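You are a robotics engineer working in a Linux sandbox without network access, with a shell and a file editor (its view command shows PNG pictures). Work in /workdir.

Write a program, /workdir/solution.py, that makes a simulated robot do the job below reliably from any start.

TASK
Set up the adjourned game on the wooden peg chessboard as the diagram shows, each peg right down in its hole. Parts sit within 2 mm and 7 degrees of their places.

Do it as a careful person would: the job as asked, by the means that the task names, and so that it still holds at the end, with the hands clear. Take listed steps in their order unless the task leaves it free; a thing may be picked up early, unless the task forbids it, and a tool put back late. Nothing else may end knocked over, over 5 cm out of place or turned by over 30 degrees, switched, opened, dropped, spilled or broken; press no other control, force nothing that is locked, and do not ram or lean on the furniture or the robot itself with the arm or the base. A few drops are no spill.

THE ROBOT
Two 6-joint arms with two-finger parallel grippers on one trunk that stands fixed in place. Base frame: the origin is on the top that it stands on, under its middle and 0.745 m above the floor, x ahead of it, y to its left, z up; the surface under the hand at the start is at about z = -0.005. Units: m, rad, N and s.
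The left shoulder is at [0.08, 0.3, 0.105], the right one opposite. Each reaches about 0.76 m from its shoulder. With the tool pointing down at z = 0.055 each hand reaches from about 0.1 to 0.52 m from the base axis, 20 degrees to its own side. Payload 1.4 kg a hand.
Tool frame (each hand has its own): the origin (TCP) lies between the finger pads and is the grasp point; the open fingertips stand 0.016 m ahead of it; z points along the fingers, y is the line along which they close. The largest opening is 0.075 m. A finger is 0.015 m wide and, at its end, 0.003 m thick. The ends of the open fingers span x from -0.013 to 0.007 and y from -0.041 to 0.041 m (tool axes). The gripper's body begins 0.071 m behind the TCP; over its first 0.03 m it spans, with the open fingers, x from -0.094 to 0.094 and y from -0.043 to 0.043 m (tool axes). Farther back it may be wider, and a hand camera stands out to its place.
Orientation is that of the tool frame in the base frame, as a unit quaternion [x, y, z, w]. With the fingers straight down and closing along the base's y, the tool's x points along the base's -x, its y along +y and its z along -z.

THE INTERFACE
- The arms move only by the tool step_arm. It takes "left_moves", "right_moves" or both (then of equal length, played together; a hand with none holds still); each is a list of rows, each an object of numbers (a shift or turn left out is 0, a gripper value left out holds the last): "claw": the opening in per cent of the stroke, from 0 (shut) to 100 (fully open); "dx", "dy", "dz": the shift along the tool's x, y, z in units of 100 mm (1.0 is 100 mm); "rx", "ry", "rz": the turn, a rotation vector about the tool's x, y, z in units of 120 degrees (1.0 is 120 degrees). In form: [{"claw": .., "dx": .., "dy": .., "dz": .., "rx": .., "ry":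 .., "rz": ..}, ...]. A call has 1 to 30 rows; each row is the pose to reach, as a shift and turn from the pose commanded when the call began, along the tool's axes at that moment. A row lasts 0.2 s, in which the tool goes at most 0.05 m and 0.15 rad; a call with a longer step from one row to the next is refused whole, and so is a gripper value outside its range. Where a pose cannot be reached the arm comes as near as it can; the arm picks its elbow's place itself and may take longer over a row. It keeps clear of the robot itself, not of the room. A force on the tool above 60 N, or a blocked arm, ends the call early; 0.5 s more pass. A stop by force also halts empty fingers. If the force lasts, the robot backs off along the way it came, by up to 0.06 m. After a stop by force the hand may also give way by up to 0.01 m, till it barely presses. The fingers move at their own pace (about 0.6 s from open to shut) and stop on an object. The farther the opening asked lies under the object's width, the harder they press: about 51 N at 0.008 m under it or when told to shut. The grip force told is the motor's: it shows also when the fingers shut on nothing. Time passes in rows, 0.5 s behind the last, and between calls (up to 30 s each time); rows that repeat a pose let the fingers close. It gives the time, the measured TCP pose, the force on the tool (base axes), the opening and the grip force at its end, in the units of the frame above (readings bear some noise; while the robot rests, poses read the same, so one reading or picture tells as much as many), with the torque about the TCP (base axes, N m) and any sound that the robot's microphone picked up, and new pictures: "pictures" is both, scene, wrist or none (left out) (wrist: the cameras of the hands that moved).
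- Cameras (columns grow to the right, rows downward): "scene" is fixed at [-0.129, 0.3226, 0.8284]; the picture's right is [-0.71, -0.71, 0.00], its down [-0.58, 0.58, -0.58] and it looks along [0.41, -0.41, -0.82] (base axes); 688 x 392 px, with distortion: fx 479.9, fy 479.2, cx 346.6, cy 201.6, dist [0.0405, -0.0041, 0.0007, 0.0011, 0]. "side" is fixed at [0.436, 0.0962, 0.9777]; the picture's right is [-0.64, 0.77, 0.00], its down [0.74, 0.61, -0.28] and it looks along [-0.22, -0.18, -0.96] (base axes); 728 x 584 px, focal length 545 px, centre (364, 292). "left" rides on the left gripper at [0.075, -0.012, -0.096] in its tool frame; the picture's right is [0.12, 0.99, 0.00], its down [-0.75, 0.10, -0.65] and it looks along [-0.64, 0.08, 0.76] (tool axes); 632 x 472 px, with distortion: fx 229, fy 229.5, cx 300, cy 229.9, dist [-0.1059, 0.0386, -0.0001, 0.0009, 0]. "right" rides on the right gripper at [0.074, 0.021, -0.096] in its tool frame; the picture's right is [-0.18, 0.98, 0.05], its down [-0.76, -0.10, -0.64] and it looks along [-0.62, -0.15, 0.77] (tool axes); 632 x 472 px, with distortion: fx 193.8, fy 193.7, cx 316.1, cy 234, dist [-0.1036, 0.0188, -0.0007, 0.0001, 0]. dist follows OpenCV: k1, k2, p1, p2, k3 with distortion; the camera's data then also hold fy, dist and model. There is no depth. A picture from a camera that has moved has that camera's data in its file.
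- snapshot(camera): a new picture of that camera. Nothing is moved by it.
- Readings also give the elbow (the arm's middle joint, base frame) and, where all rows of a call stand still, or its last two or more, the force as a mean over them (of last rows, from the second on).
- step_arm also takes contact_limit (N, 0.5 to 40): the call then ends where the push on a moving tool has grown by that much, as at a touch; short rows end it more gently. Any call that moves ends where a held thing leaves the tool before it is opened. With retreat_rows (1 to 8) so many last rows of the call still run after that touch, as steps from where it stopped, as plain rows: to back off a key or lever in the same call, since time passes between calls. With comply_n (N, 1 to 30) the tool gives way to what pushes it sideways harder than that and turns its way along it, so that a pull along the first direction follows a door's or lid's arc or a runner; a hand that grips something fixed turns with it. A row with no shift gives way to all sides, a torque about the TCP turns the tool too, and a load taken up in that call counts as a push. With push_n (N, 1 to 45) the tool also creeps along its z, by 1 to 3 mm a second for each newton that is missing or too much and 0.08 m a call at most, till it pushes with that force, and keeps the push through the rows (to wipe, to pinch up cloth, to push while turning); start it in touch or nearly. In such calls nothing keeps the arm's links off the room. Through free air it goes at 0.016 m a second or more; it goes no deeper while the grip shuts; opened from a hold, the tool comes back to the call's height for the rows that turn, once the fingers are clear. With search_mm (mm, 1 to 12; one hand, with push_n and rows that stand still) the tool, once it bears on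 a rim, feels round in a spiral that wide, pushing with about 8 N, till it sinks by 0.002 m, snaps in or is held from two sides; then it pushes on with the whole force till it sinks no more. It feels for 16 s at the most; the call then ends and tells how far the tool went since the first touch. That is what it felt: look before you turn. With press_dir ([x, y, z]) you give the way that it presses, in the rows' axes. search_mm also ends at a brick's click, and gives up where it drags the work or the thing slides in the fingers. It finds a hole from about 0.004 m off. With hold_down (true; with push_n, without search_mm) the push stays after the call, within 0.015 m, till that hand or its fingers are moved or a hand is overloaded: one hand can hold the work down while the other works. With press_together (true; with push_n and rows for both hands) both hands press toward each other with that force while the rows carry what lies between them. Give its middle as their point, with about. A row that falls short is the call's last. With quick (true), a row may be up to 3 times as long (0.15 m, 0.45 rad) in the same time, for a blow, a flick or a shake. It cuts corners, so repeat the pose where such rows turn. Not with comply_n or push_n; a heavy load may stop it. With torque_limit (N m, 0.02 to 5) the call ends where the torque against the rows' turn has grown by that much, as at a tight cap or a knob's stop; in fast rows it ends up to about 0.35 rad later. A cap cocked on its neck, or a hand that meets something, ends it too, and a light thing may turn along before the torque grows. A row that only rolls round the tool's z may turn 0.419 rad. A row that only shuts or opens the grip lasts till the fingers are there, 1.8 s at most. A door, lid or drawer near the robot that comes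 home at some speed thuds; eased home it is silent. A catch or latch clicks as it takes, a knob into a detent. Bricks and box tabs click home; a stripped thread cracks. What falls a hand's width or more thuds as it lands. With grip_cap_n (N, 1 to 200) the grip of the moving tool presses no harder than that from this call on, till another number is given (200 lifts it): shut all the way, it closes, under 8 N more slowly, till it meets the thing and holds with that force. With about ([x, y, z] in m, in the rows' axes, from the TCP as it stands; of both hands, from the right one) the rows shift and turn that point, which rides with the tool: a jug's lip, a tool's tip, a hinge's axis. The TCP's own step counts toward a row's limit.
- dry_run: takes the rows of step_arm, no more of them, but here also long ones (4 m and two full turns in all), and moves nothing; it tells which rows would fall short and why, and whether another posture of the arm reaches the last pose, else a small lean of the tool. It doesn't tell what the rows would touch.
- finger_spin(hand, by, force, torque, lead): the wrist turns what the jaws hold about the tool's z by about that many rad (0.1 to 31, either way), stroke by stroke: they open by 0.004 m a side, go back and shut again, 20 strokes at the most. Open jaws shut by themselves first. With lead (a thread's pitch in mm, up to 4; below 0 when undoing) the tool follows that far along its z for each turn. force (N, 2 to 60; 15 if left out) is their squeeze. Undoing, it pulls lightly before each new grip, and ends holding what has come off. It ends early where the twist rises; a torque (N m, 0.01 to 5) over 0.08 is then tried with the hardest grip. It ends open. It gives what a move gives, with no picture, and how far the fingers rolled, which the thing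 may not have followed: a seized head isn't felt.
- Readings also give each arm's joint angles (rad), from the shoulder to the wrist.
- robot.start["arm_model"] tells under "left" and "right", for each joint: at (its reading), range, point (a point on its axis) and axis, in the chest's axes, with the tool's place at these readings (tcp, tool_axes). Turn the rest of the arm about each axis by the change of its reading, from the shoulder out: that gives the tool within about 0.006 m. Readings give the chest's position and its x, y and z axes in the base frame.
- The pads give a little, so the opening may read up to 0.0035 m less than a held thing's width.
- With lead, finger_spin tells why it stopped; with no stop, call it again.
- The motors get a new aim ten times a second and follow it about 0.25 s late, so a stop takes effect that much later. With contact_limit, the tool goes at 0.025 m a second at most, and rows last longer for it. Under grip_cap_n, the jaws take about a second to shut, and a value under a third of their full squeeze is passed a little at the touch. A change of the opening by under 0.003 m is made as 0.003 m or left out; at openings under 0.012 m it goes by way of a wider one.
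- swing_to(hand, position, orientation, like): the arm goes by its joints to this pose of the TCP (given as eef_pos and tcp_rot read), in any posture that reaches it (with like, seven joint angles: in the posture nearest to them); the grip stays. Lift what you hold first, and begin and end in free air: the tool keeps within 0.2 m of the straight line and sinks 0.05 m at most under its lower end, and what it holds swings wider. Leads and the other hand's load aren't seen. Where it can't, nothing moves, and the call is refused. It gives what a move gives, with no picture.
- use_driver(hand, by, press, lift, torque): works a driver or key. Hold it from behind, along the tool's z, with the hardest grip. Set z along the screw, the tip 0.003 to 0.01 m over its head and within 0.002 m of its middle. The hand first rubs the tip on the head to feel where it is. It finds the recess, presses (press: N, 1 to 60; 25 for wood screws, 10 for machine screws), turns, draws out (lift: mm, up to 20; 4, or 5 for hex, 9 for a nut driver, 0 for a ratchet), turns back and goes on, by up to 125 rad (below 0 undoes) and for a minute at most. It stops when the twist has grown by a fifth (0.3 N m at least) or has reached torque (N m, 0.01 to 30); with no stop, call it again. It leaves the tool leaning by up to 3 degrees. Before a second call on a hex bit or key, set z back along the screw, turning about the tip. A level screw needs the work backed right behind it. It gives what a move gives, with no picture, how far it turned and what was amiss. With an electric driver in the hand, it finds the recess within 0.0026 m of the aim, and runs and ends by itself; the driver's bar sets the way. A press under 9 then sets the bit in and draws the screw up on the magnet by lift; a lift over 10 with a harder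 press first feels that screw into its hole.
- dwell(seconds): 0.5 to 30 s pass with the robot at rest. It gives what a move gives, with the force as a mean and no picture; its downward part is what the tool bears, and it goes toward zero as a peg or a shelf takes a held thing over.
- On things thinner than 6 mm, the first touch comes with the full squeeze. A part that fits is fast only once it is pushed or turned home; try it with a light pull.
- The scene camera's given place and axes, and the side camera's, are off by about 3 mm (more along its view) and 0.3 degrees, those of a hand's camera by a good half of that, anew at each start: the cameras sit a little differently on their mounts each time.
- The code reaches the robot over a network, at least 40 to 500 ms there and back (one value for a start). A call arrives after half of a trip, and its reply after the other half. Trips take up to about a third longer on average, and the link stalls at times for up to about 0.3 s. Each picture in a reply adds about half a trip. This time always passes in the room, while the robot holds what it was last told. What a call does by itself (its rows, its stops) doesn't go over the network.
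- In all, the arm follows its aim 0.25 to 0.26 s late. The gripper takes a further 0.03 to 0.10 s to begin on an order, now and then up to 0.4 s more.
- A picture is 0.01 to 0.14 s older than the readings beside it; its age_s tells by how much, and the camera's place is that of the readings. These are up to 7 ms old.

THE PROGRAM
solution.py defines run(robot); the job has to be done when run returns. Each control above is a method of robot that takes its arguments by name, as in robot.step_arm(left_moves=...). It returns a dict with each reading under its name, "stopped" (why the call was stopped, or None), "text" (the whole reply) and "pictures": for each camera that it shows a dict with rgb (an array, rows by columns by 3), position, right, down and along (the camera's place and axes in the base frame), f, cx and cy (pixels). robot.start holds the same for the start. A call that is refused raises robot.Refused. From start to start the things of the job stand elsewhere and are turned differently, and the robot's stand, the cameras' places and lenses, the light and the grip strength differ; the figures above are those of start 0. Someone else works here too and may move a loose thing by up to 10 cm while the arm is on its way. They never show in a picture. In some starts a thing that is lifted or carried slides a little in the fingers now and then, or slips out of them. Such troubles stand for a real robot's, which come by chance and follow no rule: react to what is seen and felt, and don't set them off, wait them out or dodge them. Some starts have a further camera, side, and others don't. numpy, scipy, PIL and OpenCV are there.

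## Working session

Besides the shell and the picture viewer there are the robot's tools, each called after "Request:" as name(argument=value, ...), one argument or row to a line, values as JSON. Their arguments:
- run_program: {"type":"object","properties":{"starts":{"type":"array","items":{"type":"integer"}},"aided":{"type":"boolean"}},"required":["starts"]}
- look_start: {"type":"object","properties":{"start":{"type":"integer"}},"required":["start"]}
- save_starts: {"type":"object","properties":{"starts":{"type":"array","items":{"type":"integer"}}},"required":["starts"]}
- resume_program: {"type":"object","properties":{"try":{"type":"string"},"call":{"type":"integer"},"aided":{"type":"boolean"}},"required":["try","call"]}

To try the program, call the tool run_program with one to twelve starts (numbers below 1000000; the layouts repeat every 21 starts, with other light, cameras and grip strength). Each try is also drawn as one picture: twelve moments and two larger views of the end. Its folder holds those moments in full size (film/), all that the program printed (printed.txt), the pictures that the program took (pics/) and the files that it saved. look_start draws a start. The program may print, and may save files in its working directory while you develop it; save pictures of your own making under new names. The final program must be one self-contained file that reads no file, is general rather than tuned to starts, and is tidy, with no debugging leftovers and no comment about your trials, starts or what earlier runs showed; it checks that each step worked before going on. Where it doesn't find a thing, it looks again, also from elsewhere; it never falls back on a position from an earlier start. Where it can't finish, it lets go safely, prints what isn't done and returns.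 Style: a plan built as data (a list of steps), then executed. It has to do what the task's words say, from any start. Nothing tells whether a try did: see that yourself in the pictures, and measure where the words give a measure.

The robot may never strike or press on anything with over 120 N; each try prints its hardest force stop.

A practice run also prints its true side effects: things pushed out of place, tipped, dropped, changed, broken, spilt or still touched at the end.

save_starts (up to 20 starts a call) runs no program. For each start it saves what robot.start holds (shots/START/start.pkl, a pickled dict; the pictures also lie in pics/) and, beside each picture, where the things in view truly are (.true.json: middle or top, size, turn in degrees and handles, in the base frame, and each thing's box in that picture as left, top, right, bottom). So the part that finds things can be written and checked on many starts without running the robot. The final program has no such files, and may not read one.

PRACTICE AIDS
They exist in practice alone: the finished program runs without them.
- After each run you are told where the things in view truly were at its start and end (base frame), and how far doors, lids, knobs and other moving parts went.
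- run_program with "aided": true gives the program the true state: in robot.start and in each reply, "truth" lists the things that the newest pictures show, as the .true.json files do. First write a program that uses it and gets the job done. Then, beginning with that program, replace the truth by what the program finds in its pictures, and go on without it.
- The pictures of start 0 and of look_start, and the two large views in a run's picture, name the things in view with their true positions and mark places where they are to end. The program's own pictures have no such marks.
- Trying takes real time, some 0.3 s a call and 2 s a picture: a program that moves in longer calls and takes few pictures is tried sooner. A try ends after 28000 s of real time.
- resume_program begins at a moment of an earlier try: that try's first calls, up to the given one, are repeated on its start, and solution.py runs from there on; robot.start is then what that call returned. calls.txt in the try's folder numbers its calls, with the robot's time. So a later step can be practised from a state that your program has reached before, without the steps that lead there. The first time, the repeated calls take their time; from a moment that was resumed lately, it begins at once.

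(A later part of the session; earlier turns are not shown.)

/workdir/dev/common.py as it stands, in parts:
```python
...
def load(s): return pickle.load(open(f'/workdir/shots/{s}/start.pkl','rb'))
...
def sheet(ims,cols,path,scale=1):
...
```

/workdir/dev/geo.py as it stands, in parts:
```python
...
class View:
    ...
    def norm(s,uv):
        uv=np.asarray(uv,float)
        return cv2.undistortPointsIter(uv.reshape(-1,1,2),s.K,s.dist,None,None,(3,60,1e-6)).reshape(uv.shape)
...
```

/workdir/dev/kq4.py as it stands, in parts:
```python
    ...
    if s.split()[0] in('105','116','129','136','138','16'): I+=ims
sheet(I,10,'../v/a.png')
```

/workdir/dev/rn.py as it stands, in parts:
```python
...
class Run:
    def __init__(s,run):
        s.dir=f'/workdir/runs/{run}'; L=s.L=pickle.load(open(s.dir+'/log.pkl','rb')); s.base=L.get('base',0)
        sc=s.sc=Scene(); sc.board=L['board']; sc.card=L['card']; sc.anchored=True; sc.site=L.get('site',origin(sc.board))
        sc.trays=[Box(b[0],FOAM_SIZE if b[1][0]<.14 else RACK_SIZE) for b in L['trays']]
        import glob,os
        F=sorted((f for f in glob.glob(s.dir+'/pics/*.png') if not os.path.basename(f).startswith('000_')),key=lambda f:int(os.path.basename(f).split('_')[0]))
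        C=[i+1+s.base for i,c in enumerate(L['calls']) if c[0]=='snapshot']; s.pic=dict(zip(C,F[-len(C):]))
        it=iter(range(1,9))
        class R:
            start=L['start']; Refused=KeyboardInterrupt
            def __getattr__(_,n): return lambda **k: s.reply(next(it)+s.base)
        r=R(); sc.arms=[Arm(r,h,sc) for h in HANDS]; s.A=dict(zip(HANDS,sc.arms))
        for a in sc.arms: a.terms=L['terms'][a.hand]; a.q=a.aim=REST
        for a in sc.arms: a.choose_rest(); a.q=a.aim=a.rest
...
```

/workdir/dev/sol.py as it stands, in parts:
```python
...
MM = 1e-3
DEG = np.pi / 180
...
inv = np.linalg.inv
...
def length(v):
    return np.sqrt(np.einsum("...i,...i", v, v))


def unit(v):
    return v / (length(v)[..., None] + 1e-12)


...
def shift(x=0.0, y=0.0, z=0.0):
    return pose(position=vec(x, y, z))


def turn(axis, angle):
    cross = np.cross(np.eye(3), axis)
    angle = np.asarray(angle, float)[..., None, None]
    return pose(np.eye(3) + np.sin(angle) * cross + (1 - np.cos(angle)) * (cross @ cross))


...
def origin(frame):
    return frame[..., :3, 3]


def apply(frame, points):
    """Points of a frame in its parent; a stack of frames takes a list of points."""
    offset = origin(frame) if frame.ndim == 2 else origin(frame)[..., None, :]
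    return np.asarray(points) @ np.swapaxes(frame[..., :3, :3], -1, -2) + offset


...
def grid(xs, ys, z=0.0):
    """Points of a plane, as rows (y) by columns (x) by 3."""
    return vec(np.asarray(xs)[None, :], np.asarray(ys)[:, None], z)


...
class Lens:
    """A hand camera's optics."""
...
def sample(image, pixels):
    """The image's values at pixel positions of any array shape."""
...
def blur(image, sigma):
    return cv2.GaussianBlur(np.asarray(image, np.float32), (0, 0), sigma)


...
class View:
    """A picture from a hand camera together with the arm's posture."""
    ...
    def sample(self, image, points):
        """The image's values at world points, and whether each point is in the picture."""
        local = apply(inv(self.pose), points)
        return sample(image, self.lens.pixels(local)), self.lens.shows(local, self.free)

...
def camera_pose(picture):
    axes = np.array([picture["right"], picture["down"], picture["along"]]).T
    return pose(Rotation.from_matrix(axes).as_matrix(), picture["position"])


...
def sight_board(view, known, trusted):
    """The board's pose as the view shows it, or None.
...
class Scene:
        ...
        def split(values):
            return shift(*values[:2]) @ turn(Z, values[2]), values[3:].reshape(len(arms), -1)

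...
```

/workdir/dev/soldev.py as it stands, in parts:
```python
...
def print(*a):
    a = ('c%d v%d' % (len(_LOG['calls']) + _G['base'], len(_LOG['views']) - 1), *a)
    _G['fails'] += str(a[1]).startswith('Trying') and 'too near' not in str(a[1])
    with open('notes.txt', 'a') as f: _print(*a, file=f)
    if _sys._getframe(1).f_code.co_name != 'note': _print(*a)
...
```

Request:
run_program(
  starts=[210021,315022,420023,525024,630025,735026,840027,945028,105029,21030,42031,63032],
)

```text
start 210021: the program ran to its end; ended at 1843 s after 1134 calls; force stops 0; side effects: none; picture: runs/026_start210021/film.png
truly, at the start (base frame, m): wooden peg chessboard middle [0.334, -0.044, 0.006], turned -90.0 degrees; cream peg king middle [0.129, 0.223, 0.003], turned 7.0 degrees; cream peg queen middle [0.176, -0.121, 0.004], turned -158.0 degrees; cream peg rook middle [0.452, 0.202, 0.018], turned -31.0 degrees; cream peg bishop middle [0.226, 0.149, 0.026], turned -133.0 degrees; cream peg knight middle [0.363, 0.27, 0.019], turned 94.0 degrees; cream peg pawn middle [0.077, 0.032, 0.015], turned 67.0 degrees; cream peg pawn middle [0.44, 0.148, 0.015], turned -176.0 degrees; cream peg pawn middle [0.269, 0.19, 0.015], turned -134.0 degrees; red peg king middle [0.321, -0.34, 0.003], turned -169.0 degrees; red peg queen middle [0.141, 0.07, 0.004], turned 84.0 degrees; red peg rook middle [0.17, -0.306, 0.018], turned 75.0 degrees; red peg bishop middle [0.267, -0.322, 0.021], turned -1.0 degrees; red peg knight middle [0.44, -0.214, 0.019], turned 40.0 degrees; red peg pawn middle [0.372, -0.309, 0.015], turned 6.0 degrees; red peg pawn middle [0.24, -0.298, 0.003], turned 3.0 degrees
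truly, at the end (base frame, m): wooden peg chessboard middle [0.334, -0.044, 0.006], turned -90.0 degrees; cream peg king middle [0.243, -0.11, 0.04], turned 116.0 degrees; cream peg queen middle [0.295, -0.032, 0.037], turned -179.0 degrees; cream peg rook middle [0.243, -0.058, 0.031], turned 7.0 degrees; cream peg bishop middle [0.294, 0.02, 0.034], turned -2.0 degrees; cream peg knight middle [0.347, -0.057, 0.032], turned -89.0 degrees; cream peg pawn middle [0.269, -0.084, 0.028], turned 162.0 degrees; cream peg pawn middle [0.296, -0.136, 0.028], turned 177.0 degrees; cream peg pawn middle [0.32, 0.047, 0.028], turned -96.0 degrees; red peg king middle [0.426, -0.134, 0.04], turned -141.0 degrees; red peg queen middle [0.399, -0.005, 0.037], turned 31.0 degrees; red peg rook middle [0.425, -0.082, 0.031], turned 154.0 degrees; red peg bishop middle [0.346, -0.005, 0.034], turned 16.0 degrees; red peg knight middle [0.373, -0.083, 0.032], turned -91.0 degrees; red peg pawn middle [0.372, 0.048, 0.028], turned -50.0 degrees; red peg pawn middle [0.348, -0.135, 0.028], turned 175.0 degrees
Trying anew: the cream bishop slipped from the fingers
Trying anew: the cream king slipped from the fingers
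The position is set up

start 315022: the program ran to its end; ended at 2002 s after 1332 calls; force stops 0; side effects: none; picture: runs/026_start315022/film.png
truly, at the start (base frame, m): wooden peg chessboard middle [0.309, -0.137, 0.008], turned -90.0 degrees; cream peg king middle [0.147, -0.2, 0.005], turned -143.0 degrees; cream peg queen middle [0.415, 0.068, 0.005], turned -13.0 degrees; cream peg rook middle [0.251, 0.117, 0.019], turned 84.0 degrees; cream peg bishop middle [0.313, 0.124, 0.023], turned 48.0 degrees; cream peg knight middle [0.121, -0.014, 0.02], turned -82.0 degrees; cream peg pawn middle [0.084, 0.042, 0.016], turned -2.0 degrees; cream peg pawn middle [0.428, 0.16, 0.016], turned -133.0 degrees; cream peg pawn middle [0.384, 0.129, 0.016], turned 46.0 degrees; red peg king middle [0.382, -0.412, 0.005], turned 151.0 degrees; red peg queen middle [0.145, -0.298, 0.005], turned 143.0 degrees; red peg rook middle [0.414, -0.294, 0.019], turned 152.0 degrees; red peg bishop middle [0.206, -0.399, 0.023], turned 137.0 degrees; red peg knight middle [0.266, -0.267, 0.005], turned 96.0 degrees; red peg pawn middle [0.537, -0.334, 0.016], turned 176.0 degrees; red peg pawn middle [0.297, -0.454, 0.016], turned 111.0 degrees
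truly, at the end (base frame, m): wooden peg chessboard middle [0.309, -0.135, 0.008], turned -91.0 degrees; cream peg king middle [0.217, -0.198, 0.042], turned -13.0 degrees; cream peg queen middle [0.27, -0.122, 0.038], turned 174.0 degrees; cream peg rook middle [0.217, -0.147, 0.032], turned 102.0 degrees; cream peg bishop middle [0.27, -0.069, 0.036], turned 41.0 degrees; cream peg knight middle [0.322, -0.148, 0.033], turned -91.0 degrees; cream peg pawn middle [0.243, -0.173, 0.029], turned 96.0 degrees; cream peg pawn middle [0.297, -0.044, 0.029], turned -99.0 degrees; cream peg pawn middle [0.268, -0.225, 0.029], turned 97.0 degrees; red peg king middle [0.398, -0.227, 0.042], turned -127.0 degrees; red peg queen middle [0.374, -0.097, 0.038], turned 56.0 degrees; red peg rook middle [0.399, -0.175, 0.032], turned 68.0 degrees; red peg bishop middle [0.322, -0.096, 0.036], turned 178.0 degrees; red peg knight middle [0.347, -0.174, 0.033], turned -91.0 degrees; red peg pawn middle [0.349, -0.045, 0.029], turned -92.0 degrees; red peg pawn middle [0.373, -0.201, 0.029], turned -171.0 degrees
Trying anew: the right hand would come too near the robot
Trying anew: stopped in row 2 (right hand): the held thing left the tool; the commanded pose is now the measured one
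The position is set up

start 420023: the program ran to its end; ended at 1616 s after 1089 calls; force stops 0; side effects: none; picture: runs/026_start420023/film.png
truly, at the start (base frame, m): wooden peg chessboard middle [0.348, -0.081, 0.01], turned -98.0 degrees; cream peg king middle [0.349, 0.184, 0.007], turned -68.0 degrees; cream peg queen middle [0.403, 0.183, 0.007], turned 162.0 degrees; cream peg rook middle [0.484, 0.096, 0.021], turned -77.0 degrees; cream peg bishop middle [0.447, 0.139, 0.024], turned 46.0 degrees; cream peg knight middle [0.189, 0.152, 0.022], turned 87.0 degrees; cream peg pawn middle [0.445, 0.211, 0.018], turned -127.0 degrees; cream peg pawn middle [0.215, 0.079, 0.018], turned 99.0 degrees; cream peg pawn middle [0.18, 0.03, 0.018], turned 126.0 degrees; red peg king middle [0.337, -0.333, 0.007], turned 83.0 degrees; red peg queen middle [0.113, -0.042, 0.007], turned -17.0 degrees; red peg rook middle [0.334, -0.213, 0.015], turned -16.0 degrees; red peg bishop middle [0.264, -0.414, 0.024], turned 57.0 degrees; red peg knight middle [0.488, -0.237, 0.022], turned -130.0 degrees; red peg pawn middle [0.455, -0.359, 0.018], turned -104.0 degrees; red peg pawn middle [0.14, -0.197, 0.018], turned 54.0 degrees
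truly, at the end (base frame, m): wooden peg chessboard middle [0.348, -0.081, 0.01], turned -98.0 degrees; cream peg king middle [0.249, -0.133, 0.044], turned 147.0 degrees; cream peg queen middle [0.311, -0.062, 0.04], turned 53.0 degrees; cream peg rook middle [0.256, -0.081, 0.034], turned -116.0 degrees; cream peg bishop middle [0.318, -0.011, 0.037], turned 27.0 degrees; cream peg knight middle [0.359, -0.095, 0.035], turned -98.0 degrees; cream peg pawn middle [0.347, 0.011, 0.031], turned -178.0 degrees; cream peg pawn middle [0.278, -0.111, 0.031], turned 114.0 degrees; cream peg pawn middle [0.298, -0.166, 0.031], turned 34.0 degrees; red peg king middle [0.426, -0.183, 0.044], turned 98.0 degrees; red peg queen middle [0.418, -0.051, 0.04], turned -89.0 degrees; red peg rook middle [0.433, -0.131, 0.034], turned -82.0 degrees; red peg bishop middle [0.366, -0.043, 0.037], turned -4.0 degrees; red peg knight middle [0.382, -0.124, 0.035], turned -99.0 degrees; red peg pawn middle [0.404, -0.154, 0.031], turned -72.0 degrees; red peg pawn middle [0.399, 0.004, 0.031], turned -3.0 degrees
The position is set up

start 525024: the program ran to its end; ended at 1831 s after 1070 calls; force stops 0; side effects: none; picture: runs/026_start525024/film.png
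truly, at the start (base frame, m): wooden peg chessboard middle [0.3, -0.04, 0.006], turned -96.0 degrees; cream peg king middle [0.259, 0.225, 0.003], turned 75.0 degrees; cream peg queen middle [0.213, 0.115, 0.004], turned 19.0 degrees; cream peg rook middle [0.426, 0.115, 0.017], turned 111.0 degrees; cream peg bishop middle [0.377, 0.219, 0.021], turned 22.0 degrees; cream peg knight middle [0.156, -0.028, 0.019], turned -82.0 degrees; cream peg pawn middle [0.194, 0.195, 0.015], turned 82.0 degrees; cream peg pawn middle [0.149, 0.082, 0.015], turned -116.0 degrees; cream peg pawn middle [0.168, 0.147, 0.015], turned -34.0 degrees; red peg king middle [0.099, 0.002, 0.003], turned 135.0 degrees; red peg queen middle [0.238, -0.174, 0.004], turned -77.0 degrees; red peg rook middle [0.143, -0.127, 0.017], turned 158.0 degrees; red peg bishop middle [0.411, -0.302, 0.021], turned 143.0 degrees; red peg knight middle [0.066, -0.141, 0.019], turned 65.0 degrees; red peg pawn middle [0.145, -0.296, 0.015], turned 135.0 degrees; red peg pawn middle [0.227, -0.348, 0.015], turned 129.0 degrees
truly, at the end (base frame, m): wooden peg chessboard middle [0.3, -0.04, 0.006], turned -96.0 degrees; cream peg king middle [0.203, -0.095, 0.04], turned 16.0 degrees; cream peg queen middle [0.263, -0.023, 0.037], turned -38.0 degrees; cream peg rook middle [0.209, -0.043, 0.03], turned 73.0 degrees; cream peg bishop middle [0.269, 0.029, 0.034], turned 102.0 degrees; cream peg knight middle [0.312, -0.055, 0.032], turned -96.0 degrees; cream peg pawn middle [0.297, 0.052, 0.028], turned 118.0 degrees; cream peg pawn middle [0.252, -0.126, 0.028], turned -112.0 degrees; cream peg pawn middle [0.232, -0.072, 0.028], turned 4.0 degrees; red peg king middle [0.381, -0.14, 0.04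], turned 138.0 degrees; red peg queen middle [0.369, -0.008, 0.037], turned -86.0 degrees; red peg rook middle [0.387, -0.089, 0.03], turned -131.0 degrees; red peg bishop middle [0.318, -0.003, 0.034], turned -179.0 degrees; red peg knight middle [0.335, -0.083, 0.032], turned -97.0 degrees; red peg pawn middle [0.304, -0.132, 0.028], turned 78.0 degrees; red peg pawn middle [0.358, -0.112, 0.028], turned -112.0 degrees
Trying anew: the right hand came too near the robot
Freeing the right hand: the right hand came too near the robot
Trying anew: the right hand would come too near the robot
Trying anew: the right hand came too near the robot
Freeing the right hand: the right hand came too near the robot
Trying anew: the right hand would come too near the robot
Trying anew: the right hand would come too near the robot
The position is set up

start 630025: the program ran to its end; ended at 1926 s after 1145 calls; force stops 0; side effects: none; picture: runs/026_start630025/film.png
truly, at the start (base frame, m): wooden peg chessboard middle [0.325, -0.088, 0.011], turned -93.0 degrees; cream peg king middle [0.409, 0.134, 0.008], turned -21.0 degrees; cream peg queen middle [0.14, 0.032, 0.008], turned -66.0 degrees; cream peg rook middle [0.19, 0.165, 0.022], turned -170.0 degrees; cream peg bishop middle [0.315, 0.191, 0.026], turned 0.0 degrees; cream peg knight middle [0.475, 0.183, 0.024], turned -9.0 degrees; cream peg pawn middle [0.123, -0.03, 0.019], turned 65.0 degrees; cream peg pawn middle [0.528, 0.194, 0.019], turned 115.0 degrees; cream peg pawn middle [0.168, -0.062, 0.019], turned 40.0 degrees; red peg king middle [0.134, -0.15, 0.008], turned -84.0 degrees; red peg queen middle [0.202, -0.359, 0.008], turned -4.0 degrees; red peg rook middle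 [0.259, -0.386, 0.022], turned -77.0 degrees; red peg bishop middle [0.47, -0.253, 0.026], turned -18.0 degrees; red peg knight middle [0.34, -0.404, 0.024], turned -152.0 degrees; red peg pawn middle [0.418, -0.243, 0.019], turned -56.0 degrees; red peg pawn middle [0.138, -0.222, 0.019], turned 159.0 degrees
truly, at the end (base frame, m): wooden peg chessboard middle [0.325, -0.088, 0.011], turned -93.0 degrees; cream peg king middle [0.23, -0.148, 0.045], turned 65.0 degrees; cream peg queen middle [0.287, -0.073, 0.041], turned 36.0 degrees; cream peg rook middle [0.233, -0.096, 0.035], turned 135.0 degrees; cream peg bishop middle [0.289, -0.021, 0.039], turned 74.0 degrees; cream peg knight middle [0.337, -0.102, 0.037], turned -92.0 degrees; cream peg pawn middle [0.258, -0.124, 0.032], turned 44.0 degrees; cream peg pawn middle [0.317, 0.003, 0.032], turned 119.0 degrees; cream peg pawn middle [0.281, -0.177, 0.032], turned -81.0 degrees; red peg king middle [0.411, -0.184, 0.045], turned 125.0 degrees; red peg queen middle [0.392, -0.053, 0.041], turned 79.0 degrees; red peg rook middle [0.414, -0.132, 0.035], turned -76.0 degrees; red peg bishop middle [0.34, -0.05, 0.039], turned 16.0 degrees; red peg knight middle [0.362, -0.129, 0.037], turned -93.0 degrees; red peg pawn middle [0.386, -0.156, 0.032], turned -26.0 degrees; red peg pawn middle [0.368, 0.001, 0.032], turned 126.0 degrees
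Trying anew: the cream pawn slipped from the fingers
The position is set up

start 735026: the program ran to its end; ended at 1769 s after 1244 calls; force stops 0; side effects: none; picture: runs/026_start735026/film.png
truly, at the start (base frame, m): wooden peg chessboard middle [0.345, 0.01, 0.005], turned -90.0 degrees; cream peg king middle [0.303, 0.272, 0.002], turned -77.0 degrees; cream peg queen middle [0.5, 0.287, 0.002], turned -104.0 degrees; cream peg rook middle [0.373, 0.286, 0.016], turned 102.0 degrees; cream peg bishop middle [0.153, 0.21, 0.02], turned 79.0 degrees; cream peg knight middle [0.454, 0.206, 0.018], turned -127.0 degrees; cream peg pawn middle [0.28, 0.192, 0.018], turned 138.0 degrees; cream peg pawn middle [0.14, 0.054, 0.013], turned 72.0 degrees; cream peg pawn middle [0.168, 0.16, 0.013], turned 8.0 degrees; red peg king middle [0.509, -0.245, 0.002], turned 136.0 degrees; red peg queen middle [0.139, -0.017, 0.002], turned 59.0 degrees; red peg rook middle [0.472, -0.15, 0.016], turned -30.0 degrees; red peg bishop middle [0.118, -0.082, 0.02], turned -106.0 degrees; red peg knight middle [0.353, -0.265, 0.018], turned -15.0 degrees; red peg pawn middle [0.226, -0.278, 0.013], turned -162.0 degrees; red peg pawn middle [0.428, -0.138, 0.013], turned -30.0 degrees
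truly, at the end (base frame, m): wooden peg chessboard middle [0.345, 0.01, 0.005], turned -90.0 degrees; cream peg king middle [0.253, -0.054, 0.039], turned -164.0 degrees; cream peg queen middle [0.306, 0.024, 0.036], turned 95.0 degrees; cream peg rook middle [0.254, -0.002, 0.029], turned 153.0 degrees; cream peg bishop middle [0.307, 0.076, 0.033], turned -69.0 degrees; cream peg knight middle [0.357, -0.003, 0.031], turned -90.0 degrees; cream peg pawn middle [0.332, 0.101, 0.026], turned -83.0 degrees; cream peg pawn middle [0.305, -0.08, 0.026], turned 17.0 degrees; cream peg pawn middle [0.279, -0.028, 0.026], turned 84.0 degrees; red peg king middle [0.435, -0.081, 0.039], turned 94.0 degrees; red peg queen middle [0.41, 0.048, 0.036], turned 72.0 degrees; red peg rook middle [0.435, -0.029, 0.029], turned -16.0 degrees; red peg bishop middle [0.358, 0.049, 0.033], turned -156.0 degrees; red peg knight middle [0.383, -0.029, 0.031], turned -91.0 degrees; red peg pawn middle [0.357, -0.081, 0.026], turned -35.0 degrees; red peg pawn middle [0.409, -0.055, 0.026], turned -20.0 degrees
Trying anew: the cream pawn does not show where it was
The position is set up

start 840027: the program ran to its end; ended at 2173 s after 1458 calls; force stops 0; side effects: none; picture: runs/026_start840027/film.png
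truly, at the start (base frame, m): wooden peg chessboard middle [0.382, -0.333, 0.006], turned -87.0 degrees; cream peg king middle [0.165, -0.112, 0.003], turned 79.0 degrees; cream peg queen middle [0.162, -0.3, 0.004], turned -36.0 degrees; cream peg rook middle [0.177, -0.21, 0.018], turned 143.0 degrees; cream peg bishop middle [0.474, -0.15, 0.021], turned 118.0 degrees; cream peg knight middle [0.338, -0.077, 0.019], turned 143.0 degrees; cream peg pawn middle [0.393, -0.079, 0.015], turned 148.0 degrees; cream peg pawn middle [0.227, -0.14, 0.015], turned -173.0 degrees; cream peg pawn middle [0.449, -0.042, 0.015], turned -124.0 degrees; red peg king middle [0.377, -0.61, 0.003], turned -44.0 degrees; red peg queen middle [0.12, -0.509, 0.004], turned 9.0 degrees; red peg rook middle [0.153, -0.574, 0.018], turned -23.0 degrees; red peg bishop middle [0.501, -0.487, 0.021], turned -112.0 degrees; red peg knight middle [0.532, -0.607, 0.019], turned 16.0 degrees; red peg pawn middle [0.444, -0.689, 0.015], turned -106.0 degrees; red peg pawn middle [0.211, -0.627, 0.015], turned 13.0 degrees
truly, at the end (base frame, m): wooden peg chessboard middle [0.382, -0.333, 0.006], turned -87.0 degrees; cream peg king middle [0.295, -0.402, 0.04], turned 41.0 degrees; cream peg queen middle [0.343, -0.321, 0.037], turned -156.0 degrees; cream peg rook middle [0.292, -0.35, 0.031], turned -81.0 degrees; cream peg bishop middle [0.34, -0.27, 0.034], turned 118.0 degrees; cream peg knight middle [0.396, -0.345, 0.032], turned -87.0 degrees; cream peg pawn middle [0.347, -0.426, 0.028], turned -11.0 degrees; cream peg pawn middle [0.319, -0.375, 0.028], turned 140.0 degrees; cream peg pawn middle [0.365, -0.243, 0.028], turned -35.0 degrees; red peg king middle [0.478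, -0.42, 0.04], turned 71.0 degrees; red peg queen middle [0.446, -0.291, 0.037], turned 109.0 degrees; red peg rook middle [0.475, -0.367, 0.031], turned -55.0 degrees; red peg bishop middle [0.394, -0.293, 0.034], turned -94.0 degrees; red peg knight middle [0.423, -0.37, 0.032], turned -87.0 degrees; red peg pawn middle [0.451, -0.395, 0.028], turned -95.0 degrees; red peg pawn middle [0.4, -0.423, 0.028], turned 0.0 degrees
Trying anew: the cream pawn slipped from the fingers
Trying anew: the cream bishop does not show where it was put
Trying anew: the cream bishop does not show where it was
Trying anew: the cream bishop slipped from the fingers
Trying anew: the cream queen slipped from the fingers
Trying anew: the cream queen slipped from the fingers
The position is set up

start 945028: the program ran to its end; ended at 1932 s after 1069 calls; force stops 0; side effects: none; picture: runs/026_start945028/film.png
truly, at the start (base frame, m): wooden peg chessboard middle [0.341, -0.028, 0.01], turned -86.0 degrees; cream peg king middle [0.133, 0.048, 0.007], turned 110.0 degrees; cream peg queen middle [0.145, 0.112, 0.008], turned 53.0 degrees; cream peg rook middle [0.187, 0.225, 0.022], turned -55.0 degrees; cream peg bishop middle [0.254, 0.238, 0.025], turned 0.0 degrees; cream peg knight middle [0.179, -0.023, 0.023], turned -146.0 degrees; cream peg pawn middle [0.451, 0.181, 0.019], turned 29.0 degrees; cream peg pawn middle [0.389, 0.258, 0.019], turned -56.0 degrees; cream peg pawn middle [0.361, 0.153, 0.024], turned 158.0 degrees; red peg king middle [0.175, -0.117, 0.007], turned -31.0 degrees; red peg queen middle [0.292, -0.349, 0.008], turned 4.0 degrees; red peg rook middle [0.108, -0.13, 0.022], turned 12.0 degrees; red peg bishop middle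 [0.229, -0.225, 0.007], turned -64.0 degrees; red peg knight middle [0.394, -0.364, 0.023], turned -14.0 degrees; red peg pawn middle [0.344, -0.332, 0.019], turned 173.0 degrees; red peg pawn middle [0.389, -0.3, 0.019], turned 83.0 degrees
truly, at the end (base frame, m): wooden peg chessboard middle [0.341, -0.028, 0.01], turned -86.0 degrees; cream peg king middle [0.255, -0.099, 0.044], turned -152.0 degrees; cream peg queen middle [0.301, -0.018, 0.041], turned 50.0 degrees; cream peg rook middle [0.252, -0.047, 0.035], turned -130.0 degrees; cream peg bishop middle [0.298, 0.034, 0.038], turned 81.0 degrees; cream peg knight middle [0.355, -0.04, 0.036], turned -87.0 degrees; cream peg pawn middle [0.308, -0.121, 0.032], turned -8.0 degrees; cream peg pawn middle [0.322, 0.062, 0.032], turned -36.0 degrees; cream peg pawn middle [0.279, -0.072, 0.032], turned 24.0 degrees; red peg king middle [0.438, -0.113, 0.044], turned 113.0 degrees; red peg queen middle [0.404, 0.015, 0.041], turned 92.0 degrees; red peg rook middle [0.435, -0.061, 0.035], turned 22.0 degrees; red peg bishop middle [0.352, 0.012, 0.038], turned -146.0 degrees; red peg knight middle [0.383, -0.064, 0.036], turned -86.0 degrees; red peg pawn middle [0.361, -0.118, 0.032], turned -176.0 degrees; red peg pawn middle [0.411, -0.089, 0.032], turned 12.0 degrees
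The position is set up

start 105029: the program ran to its end; ended at 2087 s after 1404 calls; force stops 0; side effects: none; picture: runs/026_start105029/film.png
truly, at the start (base frame, m): wooden peg chessboard middle [0.273, -0.022, 0.008], turned 8.0 degrees; cream peg king middle [0.443, -0.015, 0.005], turned -30.0 degrees; cream peg queen middle [0.446, 0.184, 0.006], turned 90.0 degrees; cream peg rook middle [0.194, 0.119, 0.02], turned 94.0 degrees; cream peg bishop middle [0.27, 0.236, 0.005], turned 7.0 degrees; cream peg knight middle [0.157, 0.121, 0.021], turned 6.0 degrees; cream peg pawn middle [0.455, 0.069, 0.017], turned 72.0 degrees; cream peg pawn middle [0.464, 0.13, 0.017], turned 78.0 degrees; cream peg pawn middle [0.446, 0.23, 0.017], turned -170.0 degrees; red peg king middle [0.201, -0.214, 0.005], turned -124.0 degrees; red peg queen middle [0.174, -0.295, 0.006], turned 2.0 degrees; red peg rook middle [0.457, -0.133, 0.02], turned 24.0 degrees; red peg bishop middle [0.228, -0.3, 0.023], turned -158.0 degrees; red peg knight middle [0.472, -0.264, 0.021], turned -147.0 degrees; red peg pawn middle [0.501, -0.192, 0.017], turned 131.0 degrees; red peg pawn middle [0.474, -0.078, 0.017], turned 66.0 degrees
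truly, at the end (base frame, m): wooden peg chessboard middle [0.273, -0.022, 0.008], turned 8.0 degrees; cream peg king middle [0.351, -0.103, 0.042], turned -128.0 degrees; cream peg queen middle [0.266, -0.062, 0.039], turned 35.0 degrees; cream peg rook middle [0.299, -0.11, 0.033], turned -42.0 degrees; cream peg bishop middle [0.214, -0.07, 0.036], turned -105.0 degrees; cream peg knight middle [0.284, -0.007, 0.034], turned 8.0 degrees; cream peg pawn middle [0.321, -0.081, 0.03], turned 54.0 degrees; cream peg pawn middle [0.368, -0.048, 0.03], turned 51.0 degrees; cream peg pawn middle [0.185, -0.048, 0.03], turned -136.0 degrees; red peg king middle [0.351, 0.081, 0.042], turned 39.0 degrees; red peg queen middle [0.225, 0.037, 0.039], turned -31.0 degrees; red peg rook middle [0.299, 0.074, 0.033], turned 53.0 degrees; red peg bishop middle [0.233, -0.015, 0.036], turned 176.0 degrees; red peg knight middle [0.306, 0.022, 0.034], turned 8.0 degrees; red peg pawn middle [0.361, 0.004, 0.03], turned 174.0 degrees; red peg pawn middle [0.328, 0.052, 0.03], turned 89.0 degrees
Trying anew: the red bishop slipped from the fingers
The position is set up

start 21030: the program ran to its end; ended at 1799 s after 1284 calls; force stops 0; side effects: none; picture: runs/026_start21030/film.png
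truly, at the start (base frame, m): wooden peg chessboard middle [0.324, -0.013, 0.005], turned -96.0 degrees; cream peg king middle [0.09, 0.009, 0.002], turned 37.0 degrees; cream peg queen middle [0.144, 0.284, 0.002], turned -176.0 degrees; cream peg rook middle [0.419, 0.141, 0.016], turned -164.0 degrees; cream peg bishop middle [0.299, 0.264, 0.008], turned -174.0 degrees; cream peg knight middle [0.53, 0.18, 0.017], turned 107.0 degrees; cream peg pawn middle [0.411, 0.206, 0.013], turned -117.0 degrees; cream peg pawn middle [0.125, 0.149, 0.013], turned -15.0 degrees; cream peg pawn middle [0.363, 0.261, 0.013], turned 36.0 degrees; red peg king middle [0.258, -0.255, 0.002], turned 103.0 degrees; red peg queen middle [0.418, -0.231, 0.002], turned -80.0 degrees; red peg rook middle [0.366, -0.338, 0.016], turned 125.0 degrees; red peg bishop middle [0.266, -0.339, 0.02], turned 139.0 degrees; red peg knight middle [0.414, -0.185, 0.017], turned 44.0 degrees; red peg pawn middle [0.118, -0.136, 0.013], turned -121.0 degrees; red peg pawn middle [0.186, -0.239, 0.013], turned -96.0 degrees
truly, at the end (base frame, m): wooden peg chessboard middle [0.324, -0.013, 0.005], turned -96.0 degrees; cream peg king middle [0.226, -0.067, 0.039], turned 105.0 degrees; cream peg queen middle [0.287, 0.005, 0.035], turned 38.0 degrees; cream peg rook middle [0.232, -0.015, 0.029], turned 164.0 degrees; cream peg bishop middle [0.293, 0.056, 0.033], turned -58.0 degrees; cream peg knight middle [0.336, -0.027, 0.03], turned -97.0 degrees; cream peg pawn middle [0.275, -0.099, 0.026], turned -166.0 degrees; cream peg pawn middle [0.255, -0.044, 0.026], turned -36.0 degrees; cream peg pawn middle [0.322, 0.079, 0.026], turned -22.0 degrees; red peg king middle [0.405, -0.113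, 0.039], turned 136.0 degrees; red peg queen middle [0.393, 0.019, 0.035], turned 28.0 degrees; red peg rook middle [0.41, -0.061, 0.029], turned 160.0 degrees; red peg bishop middle [0.342, 0.025, 0.033], turned -78.0 degrees; red peg knight middle [0.359, -0.056, 0.03], turned -97.0 degrees; red peg pawn middle [0.373, 0.073, 0.026], turned 59.0 degrees; red peg pawn middle [0.327, -0.104, 0.026], turned 4.0 degrees
Trying anew: the red rook slipped from the fingers
Trying anew: the left hand would come too near the robot
Trying anew: the left hand came too near the robot
The position is set up

start 42031: the program ran to its end; ended at 1946 s after 1078 calls; force stops 0; side effects: none; picture: runs/026_start42031/film.png
truly, at the start (base frame, m): wooden peg chessboard middle [0.354, -0.082, 0.003], turned -91.0 degrees; cream peg king middle [0.431, 0.083, 0.0], turned -63.0 degrees; cream peg queen middle [0.417, 0.254, 0.001], turned 118.0 degrees; cream peg rook middle [0.443, 0.139, 0.001], turned -90.0 degrees; cream peg bishop middle [0.117, 0.048, 0.018], turned -178.0 degrees; cream peg knight middle [0.152, 0.044, 0.016], turned 2.0 degrees; cream peg pawn middle [0.391, 0.201, 0.012], turned 31.0 degrees; cream peg pawn middle [0.285, 0.195, 0.012], turned 118.0 degrees; cream peg pawn middle [0.081, 0.101, 0.012], turned 126.0 degrees; red peg king middle [0.177, -0.1, 0.0], turned 168.0 degrees; red peg queen middle [0.314, -0.366, 0.001], turned -146.0 degrees; red peg rook middle [0.16, -0.235, 0.015], turned 86.0 degrees; red peg bishop middle [0.523, -0.333, 0.018], turned -114.0 degrees; red peg knight middle [0.466, -0.376, 0.016], turned -83.0 degrees; red peg pawn middle [0.388, -0.398, 0.012], turned -110.0 degrees;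 red peg pawn middle [0.355, -0.244, 0.017], turned 7.0 degrees
truly, at the end (base frame, m): wooden peg chessboard middle [0.354, -0.082, 0.003], turned -91.0 degrees; cream peg king middle [0.262, -0.146, 0.037], turned 100.0 degrees; cream peg queen middle [0.315, -0.068, 0.034], turned -12.0 degrees; cream peg rook middle [0.263, -0.094, 0.028], turned -134.0 degrees; cream peg bishop middle [0.315, -0.017, 0.031], turned 119.0 degrees; cream peg knight middle [0.367, -0.095, 0.029], turned -91.0 degrees; cream peg pawn middle [0.342, 0.009, 0.025], turned -112.0 degrees; cream peg pawn middle [0.314, -0.172, 0.025], turned 174.0 degrees; cream peg pawn middle [0.288, -0.12, 0.025], turned -166.0 degrees; red peg king middle [0.444, -0.174, 0.037], turned 152.0 degrees; red peg queen middle [0.419, -0.044, 0.034], turned 154.0 degrees; red peg rook middle [0.444, -0.121, 0.028], turned 172.0 degrees; red peg bishop middle [0.367, -0.043, 0.031], turned -135.0 degrees; red peg knight middle [0.392, -0.121, 0.029], turned -90.0 degrees; red peg pawn middle [0.418, -0.147, 0.025], turned -104.0 degrees; red peg pawn middle [0.394, 0.009, 0.025], turned -71.0 degrees
The position is set up

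start 63032: the program ran to its end; ended at 1718 s after 1078 calls; force stops 0; side effects: none; picture: runs/026_start63032/film.png
truly, at the start (base frame, m): wooden peg chessboard middle [0.342, -0.045, 0.005], turned -90.0 degrees; cream peg king middle [0.131, 0.123, 0.002], turned -40.0 degrees; cream peg queen middle [0.374, 0.215, 0.003], turned -10.0 degrees; cream peg rook middle [0.425, 0.214, 0.016], turned 60.0 degrees; cream peg bishop middle [0.113, 0.025, 0.02], turned -131.0 degrees; cream peg knight middle [0.481, 0.131, 0.018], turned 116.0 degrees; cream peg pawn middle [0.222, 0.126, 0.014], turned 151.0 degrees; cream peg pawn middle [0.126, -0.049, 0.014], turned -69.0 degrees; cream peg pawn middle [0.158, -0.002, 0.014], turned -70.0 degrees; red peg king middle [0.438, -0.208, 0.002], turned -132.0 degrees; red peg queen middle [0.116, -0.194, 0.003], turned -168.0 degrees; red peg rook middle [0.148, -0.094, 0.016], turned -53.0 degrees; red peg bishop middle [0.329, -0.346, 0.02], turned -20.0 degrees; red peg knight middle [0.285, -0.359, 0.018], turned -28.0 degrees; red peg pawn middle [0.179, -0.053, 0.014], turned -161.0 degrees; red peg pawn middle [0.413, -0.331, 0.014], turned 66.0 degrees
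truly, at the end (base frame, m): wooden peg chessboard middle [0.342, -0.045, 0.005], turned -90.0 degrees; cream peg king middle [0.251, -0.11, 0.039], turned 32.0 degrees; cream peg queen middle [0.303, -0.032, 0.036], turned -129.0 degrees; cream peg rook middle [0.251, -0.058, 0.029], turned 36.0 degrees; cream peg bishop middle [0.303, 0.02, 0.033], turned -88.0 degrees; cream peg knight middle [0.355, -0.058, 0.031], turned -90.0 degrees; cream peg pawn middle [0.328, 0.046, 0.027], turned -127.0 degrees; cream peg pawn middle [0.303, -0.137, 0.027], turned -47.0 degrees; cream peg pawn middle [0.277, -0.084, 0.027], turned -157.0 degrees; red peg king middle [0.433, -0.136, 0.039], turned 73.0 degrees; red peg queen middle [0.407, -0.006, 0.036], turned 155.0 degrees; red peg rook middle [0.433, -0.084, 0.029], turned -101.0 degrees; red peg bishop middle [0.355, -0.006, 0.033], turned 7.0 degrees; red peg knight middle [0.381, -0.084, 0.031], turned -90.0 degrees; red peg pawn middle [0.38, 0.046, 0.027], turned -109.0 degrees; red peg pawn middle [0.355, -0.136, 0.027], turned 76.0 degrees
The position is set up
```

```bash
cd /workdir
cat > dev/chk.py <<'E'
import numpy as np,sys
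SQ='g1 d3 e1 b3 e5 a4,f2,h3 a4,f2,h3 a4,f2,h3 h8 c7 f8 c5 f6 a6,g7,h5 a6,g7,h5'.split()
H=[34,30.5,24.5,27.7,25.6,21.5,21.5,21.5,34,30.5,24.5,27.7,25.6,21.5,21.5]
for l in open(sys.argv[1]):
    s,b,p,k=l.split('|'); b=np.array(b.split(),float); P=np.array(p.replace(';',' ').split(),float).reshape(-1,3); a=np.radians(b[3])
    L=(P[:,:2]-b[:2])@np.array([[np.cos(a),-np.sin(a)],[np.sin(a),np.cos(a)]])
    xy=lambda q:(np.array(['abcdefgh'.index(q[0]),int(q[1])-1])-3.5)*26
    got=[min(q.split(','),key=lambda q:np.linalg.norm(xy(q)-x)) for q,x in zip(SQ,L)]; T=np.array([xy(q) for q in got])
    E=L-T; A=np.vstack([np.c_[np.ones(15),np.zeros(15),-T[:,1]],np.c_[np.zeros(15),np.ones(15),T[:,0]]]); c=np.linalg.lstsq(A,E.T.ravel(),rcond=None)[0]
    c=np.clip(c,[-.5,-.5,-.0087],[.5,.5,.0087]); F=E-(A@c).reshape(2,-1).T
    print(s,'distinct',len(set(got)),'xy max %.1f (%.1f with the rounding of the board pose fitted)'%(np.linalg.norm(E,axis=1).max(),np.linalg.norm(F,axis=1).max()),'z max %.1f'%abs(P[:,2]-b[2]-H).max(),'knights',np.array(k.split(),float)-b[3],'unlisted',{'a6','g7','h5'}-set(got))
E
cat > dev/end026.txt <<'E'
210021|334 -44 6 -90|243 -110 40;295 -32 37;243 -58 31;294 20 34;347 -57 32;269 -84 28;296 -136 28;320 47 28;426 -134 40;399 -5 37;425 -82 31;346 -5 34;373 -83 32;372 48 28;348 -135 28|-89 -91
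315022|309 -135 8 -91|217 -198 42;270 -122 38;217 -147 32;270 -69 36;322 -148 33;243 -173 29;297 -44 29;268 -225 29;398 -227 42;374 -97 38;399 -175 32;322 -96 36;347 -174 33;349 -45 29;373 -201 29|-91 -91
420023|348 -81 10 -98|249 -133 44;311 -62 40;256 -81 34;318 -11 37;359 -95 35;347 11 31;278 -111 31;298 -166 31;426 -183 44;418 -51 40;433 -131 34;366 -43 37;382 -124 35;404 -154 31;399 4 31|-98 -99
525024|300 -40 6 -96|203 -95 40;263 -23 37;209 -43 30;269 29 34;312 -55 32;297 52 28;252 -126 28;232 -72 28;381 -140 40;369 -8 37;387 -89 30;318 -3 34;335 -83 32;304 -132 28;358 -112 28|-96 -97
630025|325 -88 11 -93|230 -148 45;287 -73 41;233 -96 35;289 -21 39;337 -102 37;258 -124 32;317 3 32;281 -177 32;411 -184 45;392 -53 41;414 -132 35;340 -50 39;362 -129 37;386 -156 32;368 1 32|-92 -93
735026|345 10 5 -90|253 -54 39;306 24 36;254 -2 29;307 76 33;357 -3 31;332 101 26;305 -80 26;279 -28 26;435 -81 39;410 48 36;435 -29 29;358 49 33;383 -29 31;357 -81 26;409 -55 26|-90 -91
840027|382 -333 6 -87|295 -402 40;343 -321 37;292 -350 31;340 -270 34;396 -345 32;347 -426 28;319 -375 28;365 -243 28;478 -420 40;446 -291 37;475 -367 31;394 -293 34;423 -370 32;451 -395 28;400 -423 28|-87 -87
945028|341 -28 10 -86|255 -99 44;301 -18 41;252 -47 35;298 34 38;355 -40 36;308 -121 32;322 62 32;279 -72 32;438 -113 44;404 15 41;435 -61 35;352 12 38;383 -64 36;361 -118 32;411 -89 32|-87 -86
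105029|273 -22 8 8|351 -103 42;266 -62 39;299 -110 33;214 -70 36;284 -7 34;321 -81 30;368 -48 30;185 -48 30;351 81 42;225 37 39;299 74 33;233 -15 36;306 22 34;361 4 30;328 52 30|8 8
21030|324 -13 5 -96|226 -67 39;287 5 35;232 -15 29;293 56 33;336 -27 30;275 -99 26;255 -44 26;322 79 26;405 -113 39;393 19 35;410 -61 29;342 25 33;359 -56 30;373 73 26;327 -104 26|-97 -97
42031|354 -82 3 -91|262 -146 37;315 -68 34;263 -94 28;315 -17 31;367 -95 29;342 9 25;314 -172 25;288 -120 25;444 -174 37;419 -44 34;444 -121 28;367 -43 31;392 -121 29;418 -147 25;394 9 25|-91 -90
63032|342 -45 5 -90|251 -110 39;303 -32 36;251 -58 29;303 20 33;355 -58 31;328 46 27;303 -137 27;277 -84 27;433 -136 39;407 -6 36;433 -84 29;355 -6 33;381 -84 31;380 46 27;355 -136 27|-90 -90
E
python dev/chk.py dev/end026.txt
cat > dev/endpic.py <<'E'
"the last hand picture that shows the whole board, warped onto the board plane"
import glob,json,sys,os,types
from common import sheet
from sol import *
def board_pic(d,b):
    F=sorted(glob.glob(d+'/pics/*.png'),key=lambda f:int(os.path.basename(f).split('_')[0]))[-10:]; best=(-1,None)
    B=shift(*b[:2]*MM,(b[2]+11)*MM)@turn(Z,b[3]*DEG)
    for f in F:
        p=json.load(open(f[:-4]+'.json')); p['rgb']=cv2.imread(f)[...,::-1].copy()
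        v=View.__new__(View); v.lens=Lens(p); v.rgb=p['rgb']; v.pose=camera_pose(p); v.free=np.ones(v.lens.shape,'u1')
        T=sight_board(v,B,False)
        if T is None or length(origin(T-B))>.03: continue
        s=np.linspace(-.125,.125,390); im,seen=v.sample(v.rgb,apply(T,grid(s,-s,.01)))
        e=origin(inv(T)@v.pose); q=seen.mean()**6*unit(e)[2]**3*cv2.Laplacian(blur(im[60:-60,60:-60].mean(-1),1),-1).std()/(im.mean()+1)
        if q>best[0]: best=q,im
    return (255*(best[1]/np.percentile(best[1],99.7)).clip(0,1)**.8).astype('u1')
I=[]
for l in open(f'end{sys.argv[1]}.txt'):
    s,b=l.split('|')[:2]; I.append(cv2.putText(board_pic(f'/workdir/runs/{sys.argv[1]}_start{s}',np.array(b.split(),float)),s,(4,16),0,.55,(255,255,0),2))
sheet(I,4 if len(I)>9 else 3,'../v/a.png')
E
cd dev; python endpic.py 026
```

```text
210021 distinct 15 xy max 1.4 (0.9 with the rounding of the board pose fitted) z max 0.5 knights [ 1. -1.] unlisted {'g7'}
315022 distinct 15 xy max 1.2 (0.7 with the rounding of the board pose fitted) z max 0.6 knights [0. 0.] unlisted {'h5'}
420023 distinct 15 xy max 1.3 (0.8 with the rounding of the board pose fitted) z max 0.7 knights [ 0. -1.] unlisted {'h5'}
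525024 distinct 15 xy max 1.1 (0.6 with the rounding of the board pose fitted) z max 0.5 knights [ 0. -1.] unlisted {'a6'}
630025 distinct 15 xy max 0.7 (0.7 with the rounding of the board pose fitted) z max 0.5 knights [1. 0.] unlisted {'h5'}
735026 distinct 15 xy max 1.4 (0.9 with the rounding of the board pose fitted) z max 0.5 knights [ 0. -1.] unlisted {'a6'}
840027 distinct 15 xy max 1.2 (0.9 with the rounding of the board pose fitted) z max 0.5 knights [0. 0.] unlisted {'a6'}
945028 distinct 15 xy max 1.0 (0.8 with the rounding of the board pose fitted) z max 0.5 knights [-1.  0.] unlisted {'a6'}
105029 distinct 15 xy max 1.0 (0.8 with the rounding of the board pose fitted) z max 0.5 knights [0. 0.] unlisted {'a6'}
21030 distinct 15 xy max 1.4 (0.6 with the rounding of the board pose fitted) z max 0.6 knights [-1. -1.] unlisted {'g7'}
42031 distinct 15 xy max 1.6 (0.8 with the rounding of the board pose fitted) z max 0.5 knights [0. 1.] unlisted {'h5'}
63032 distinct 15 xy max 1.0 (0.8 with the rounding of the board pose fitted) z max 0.5 knights [0. 0.] unlisted {'g7'}
```

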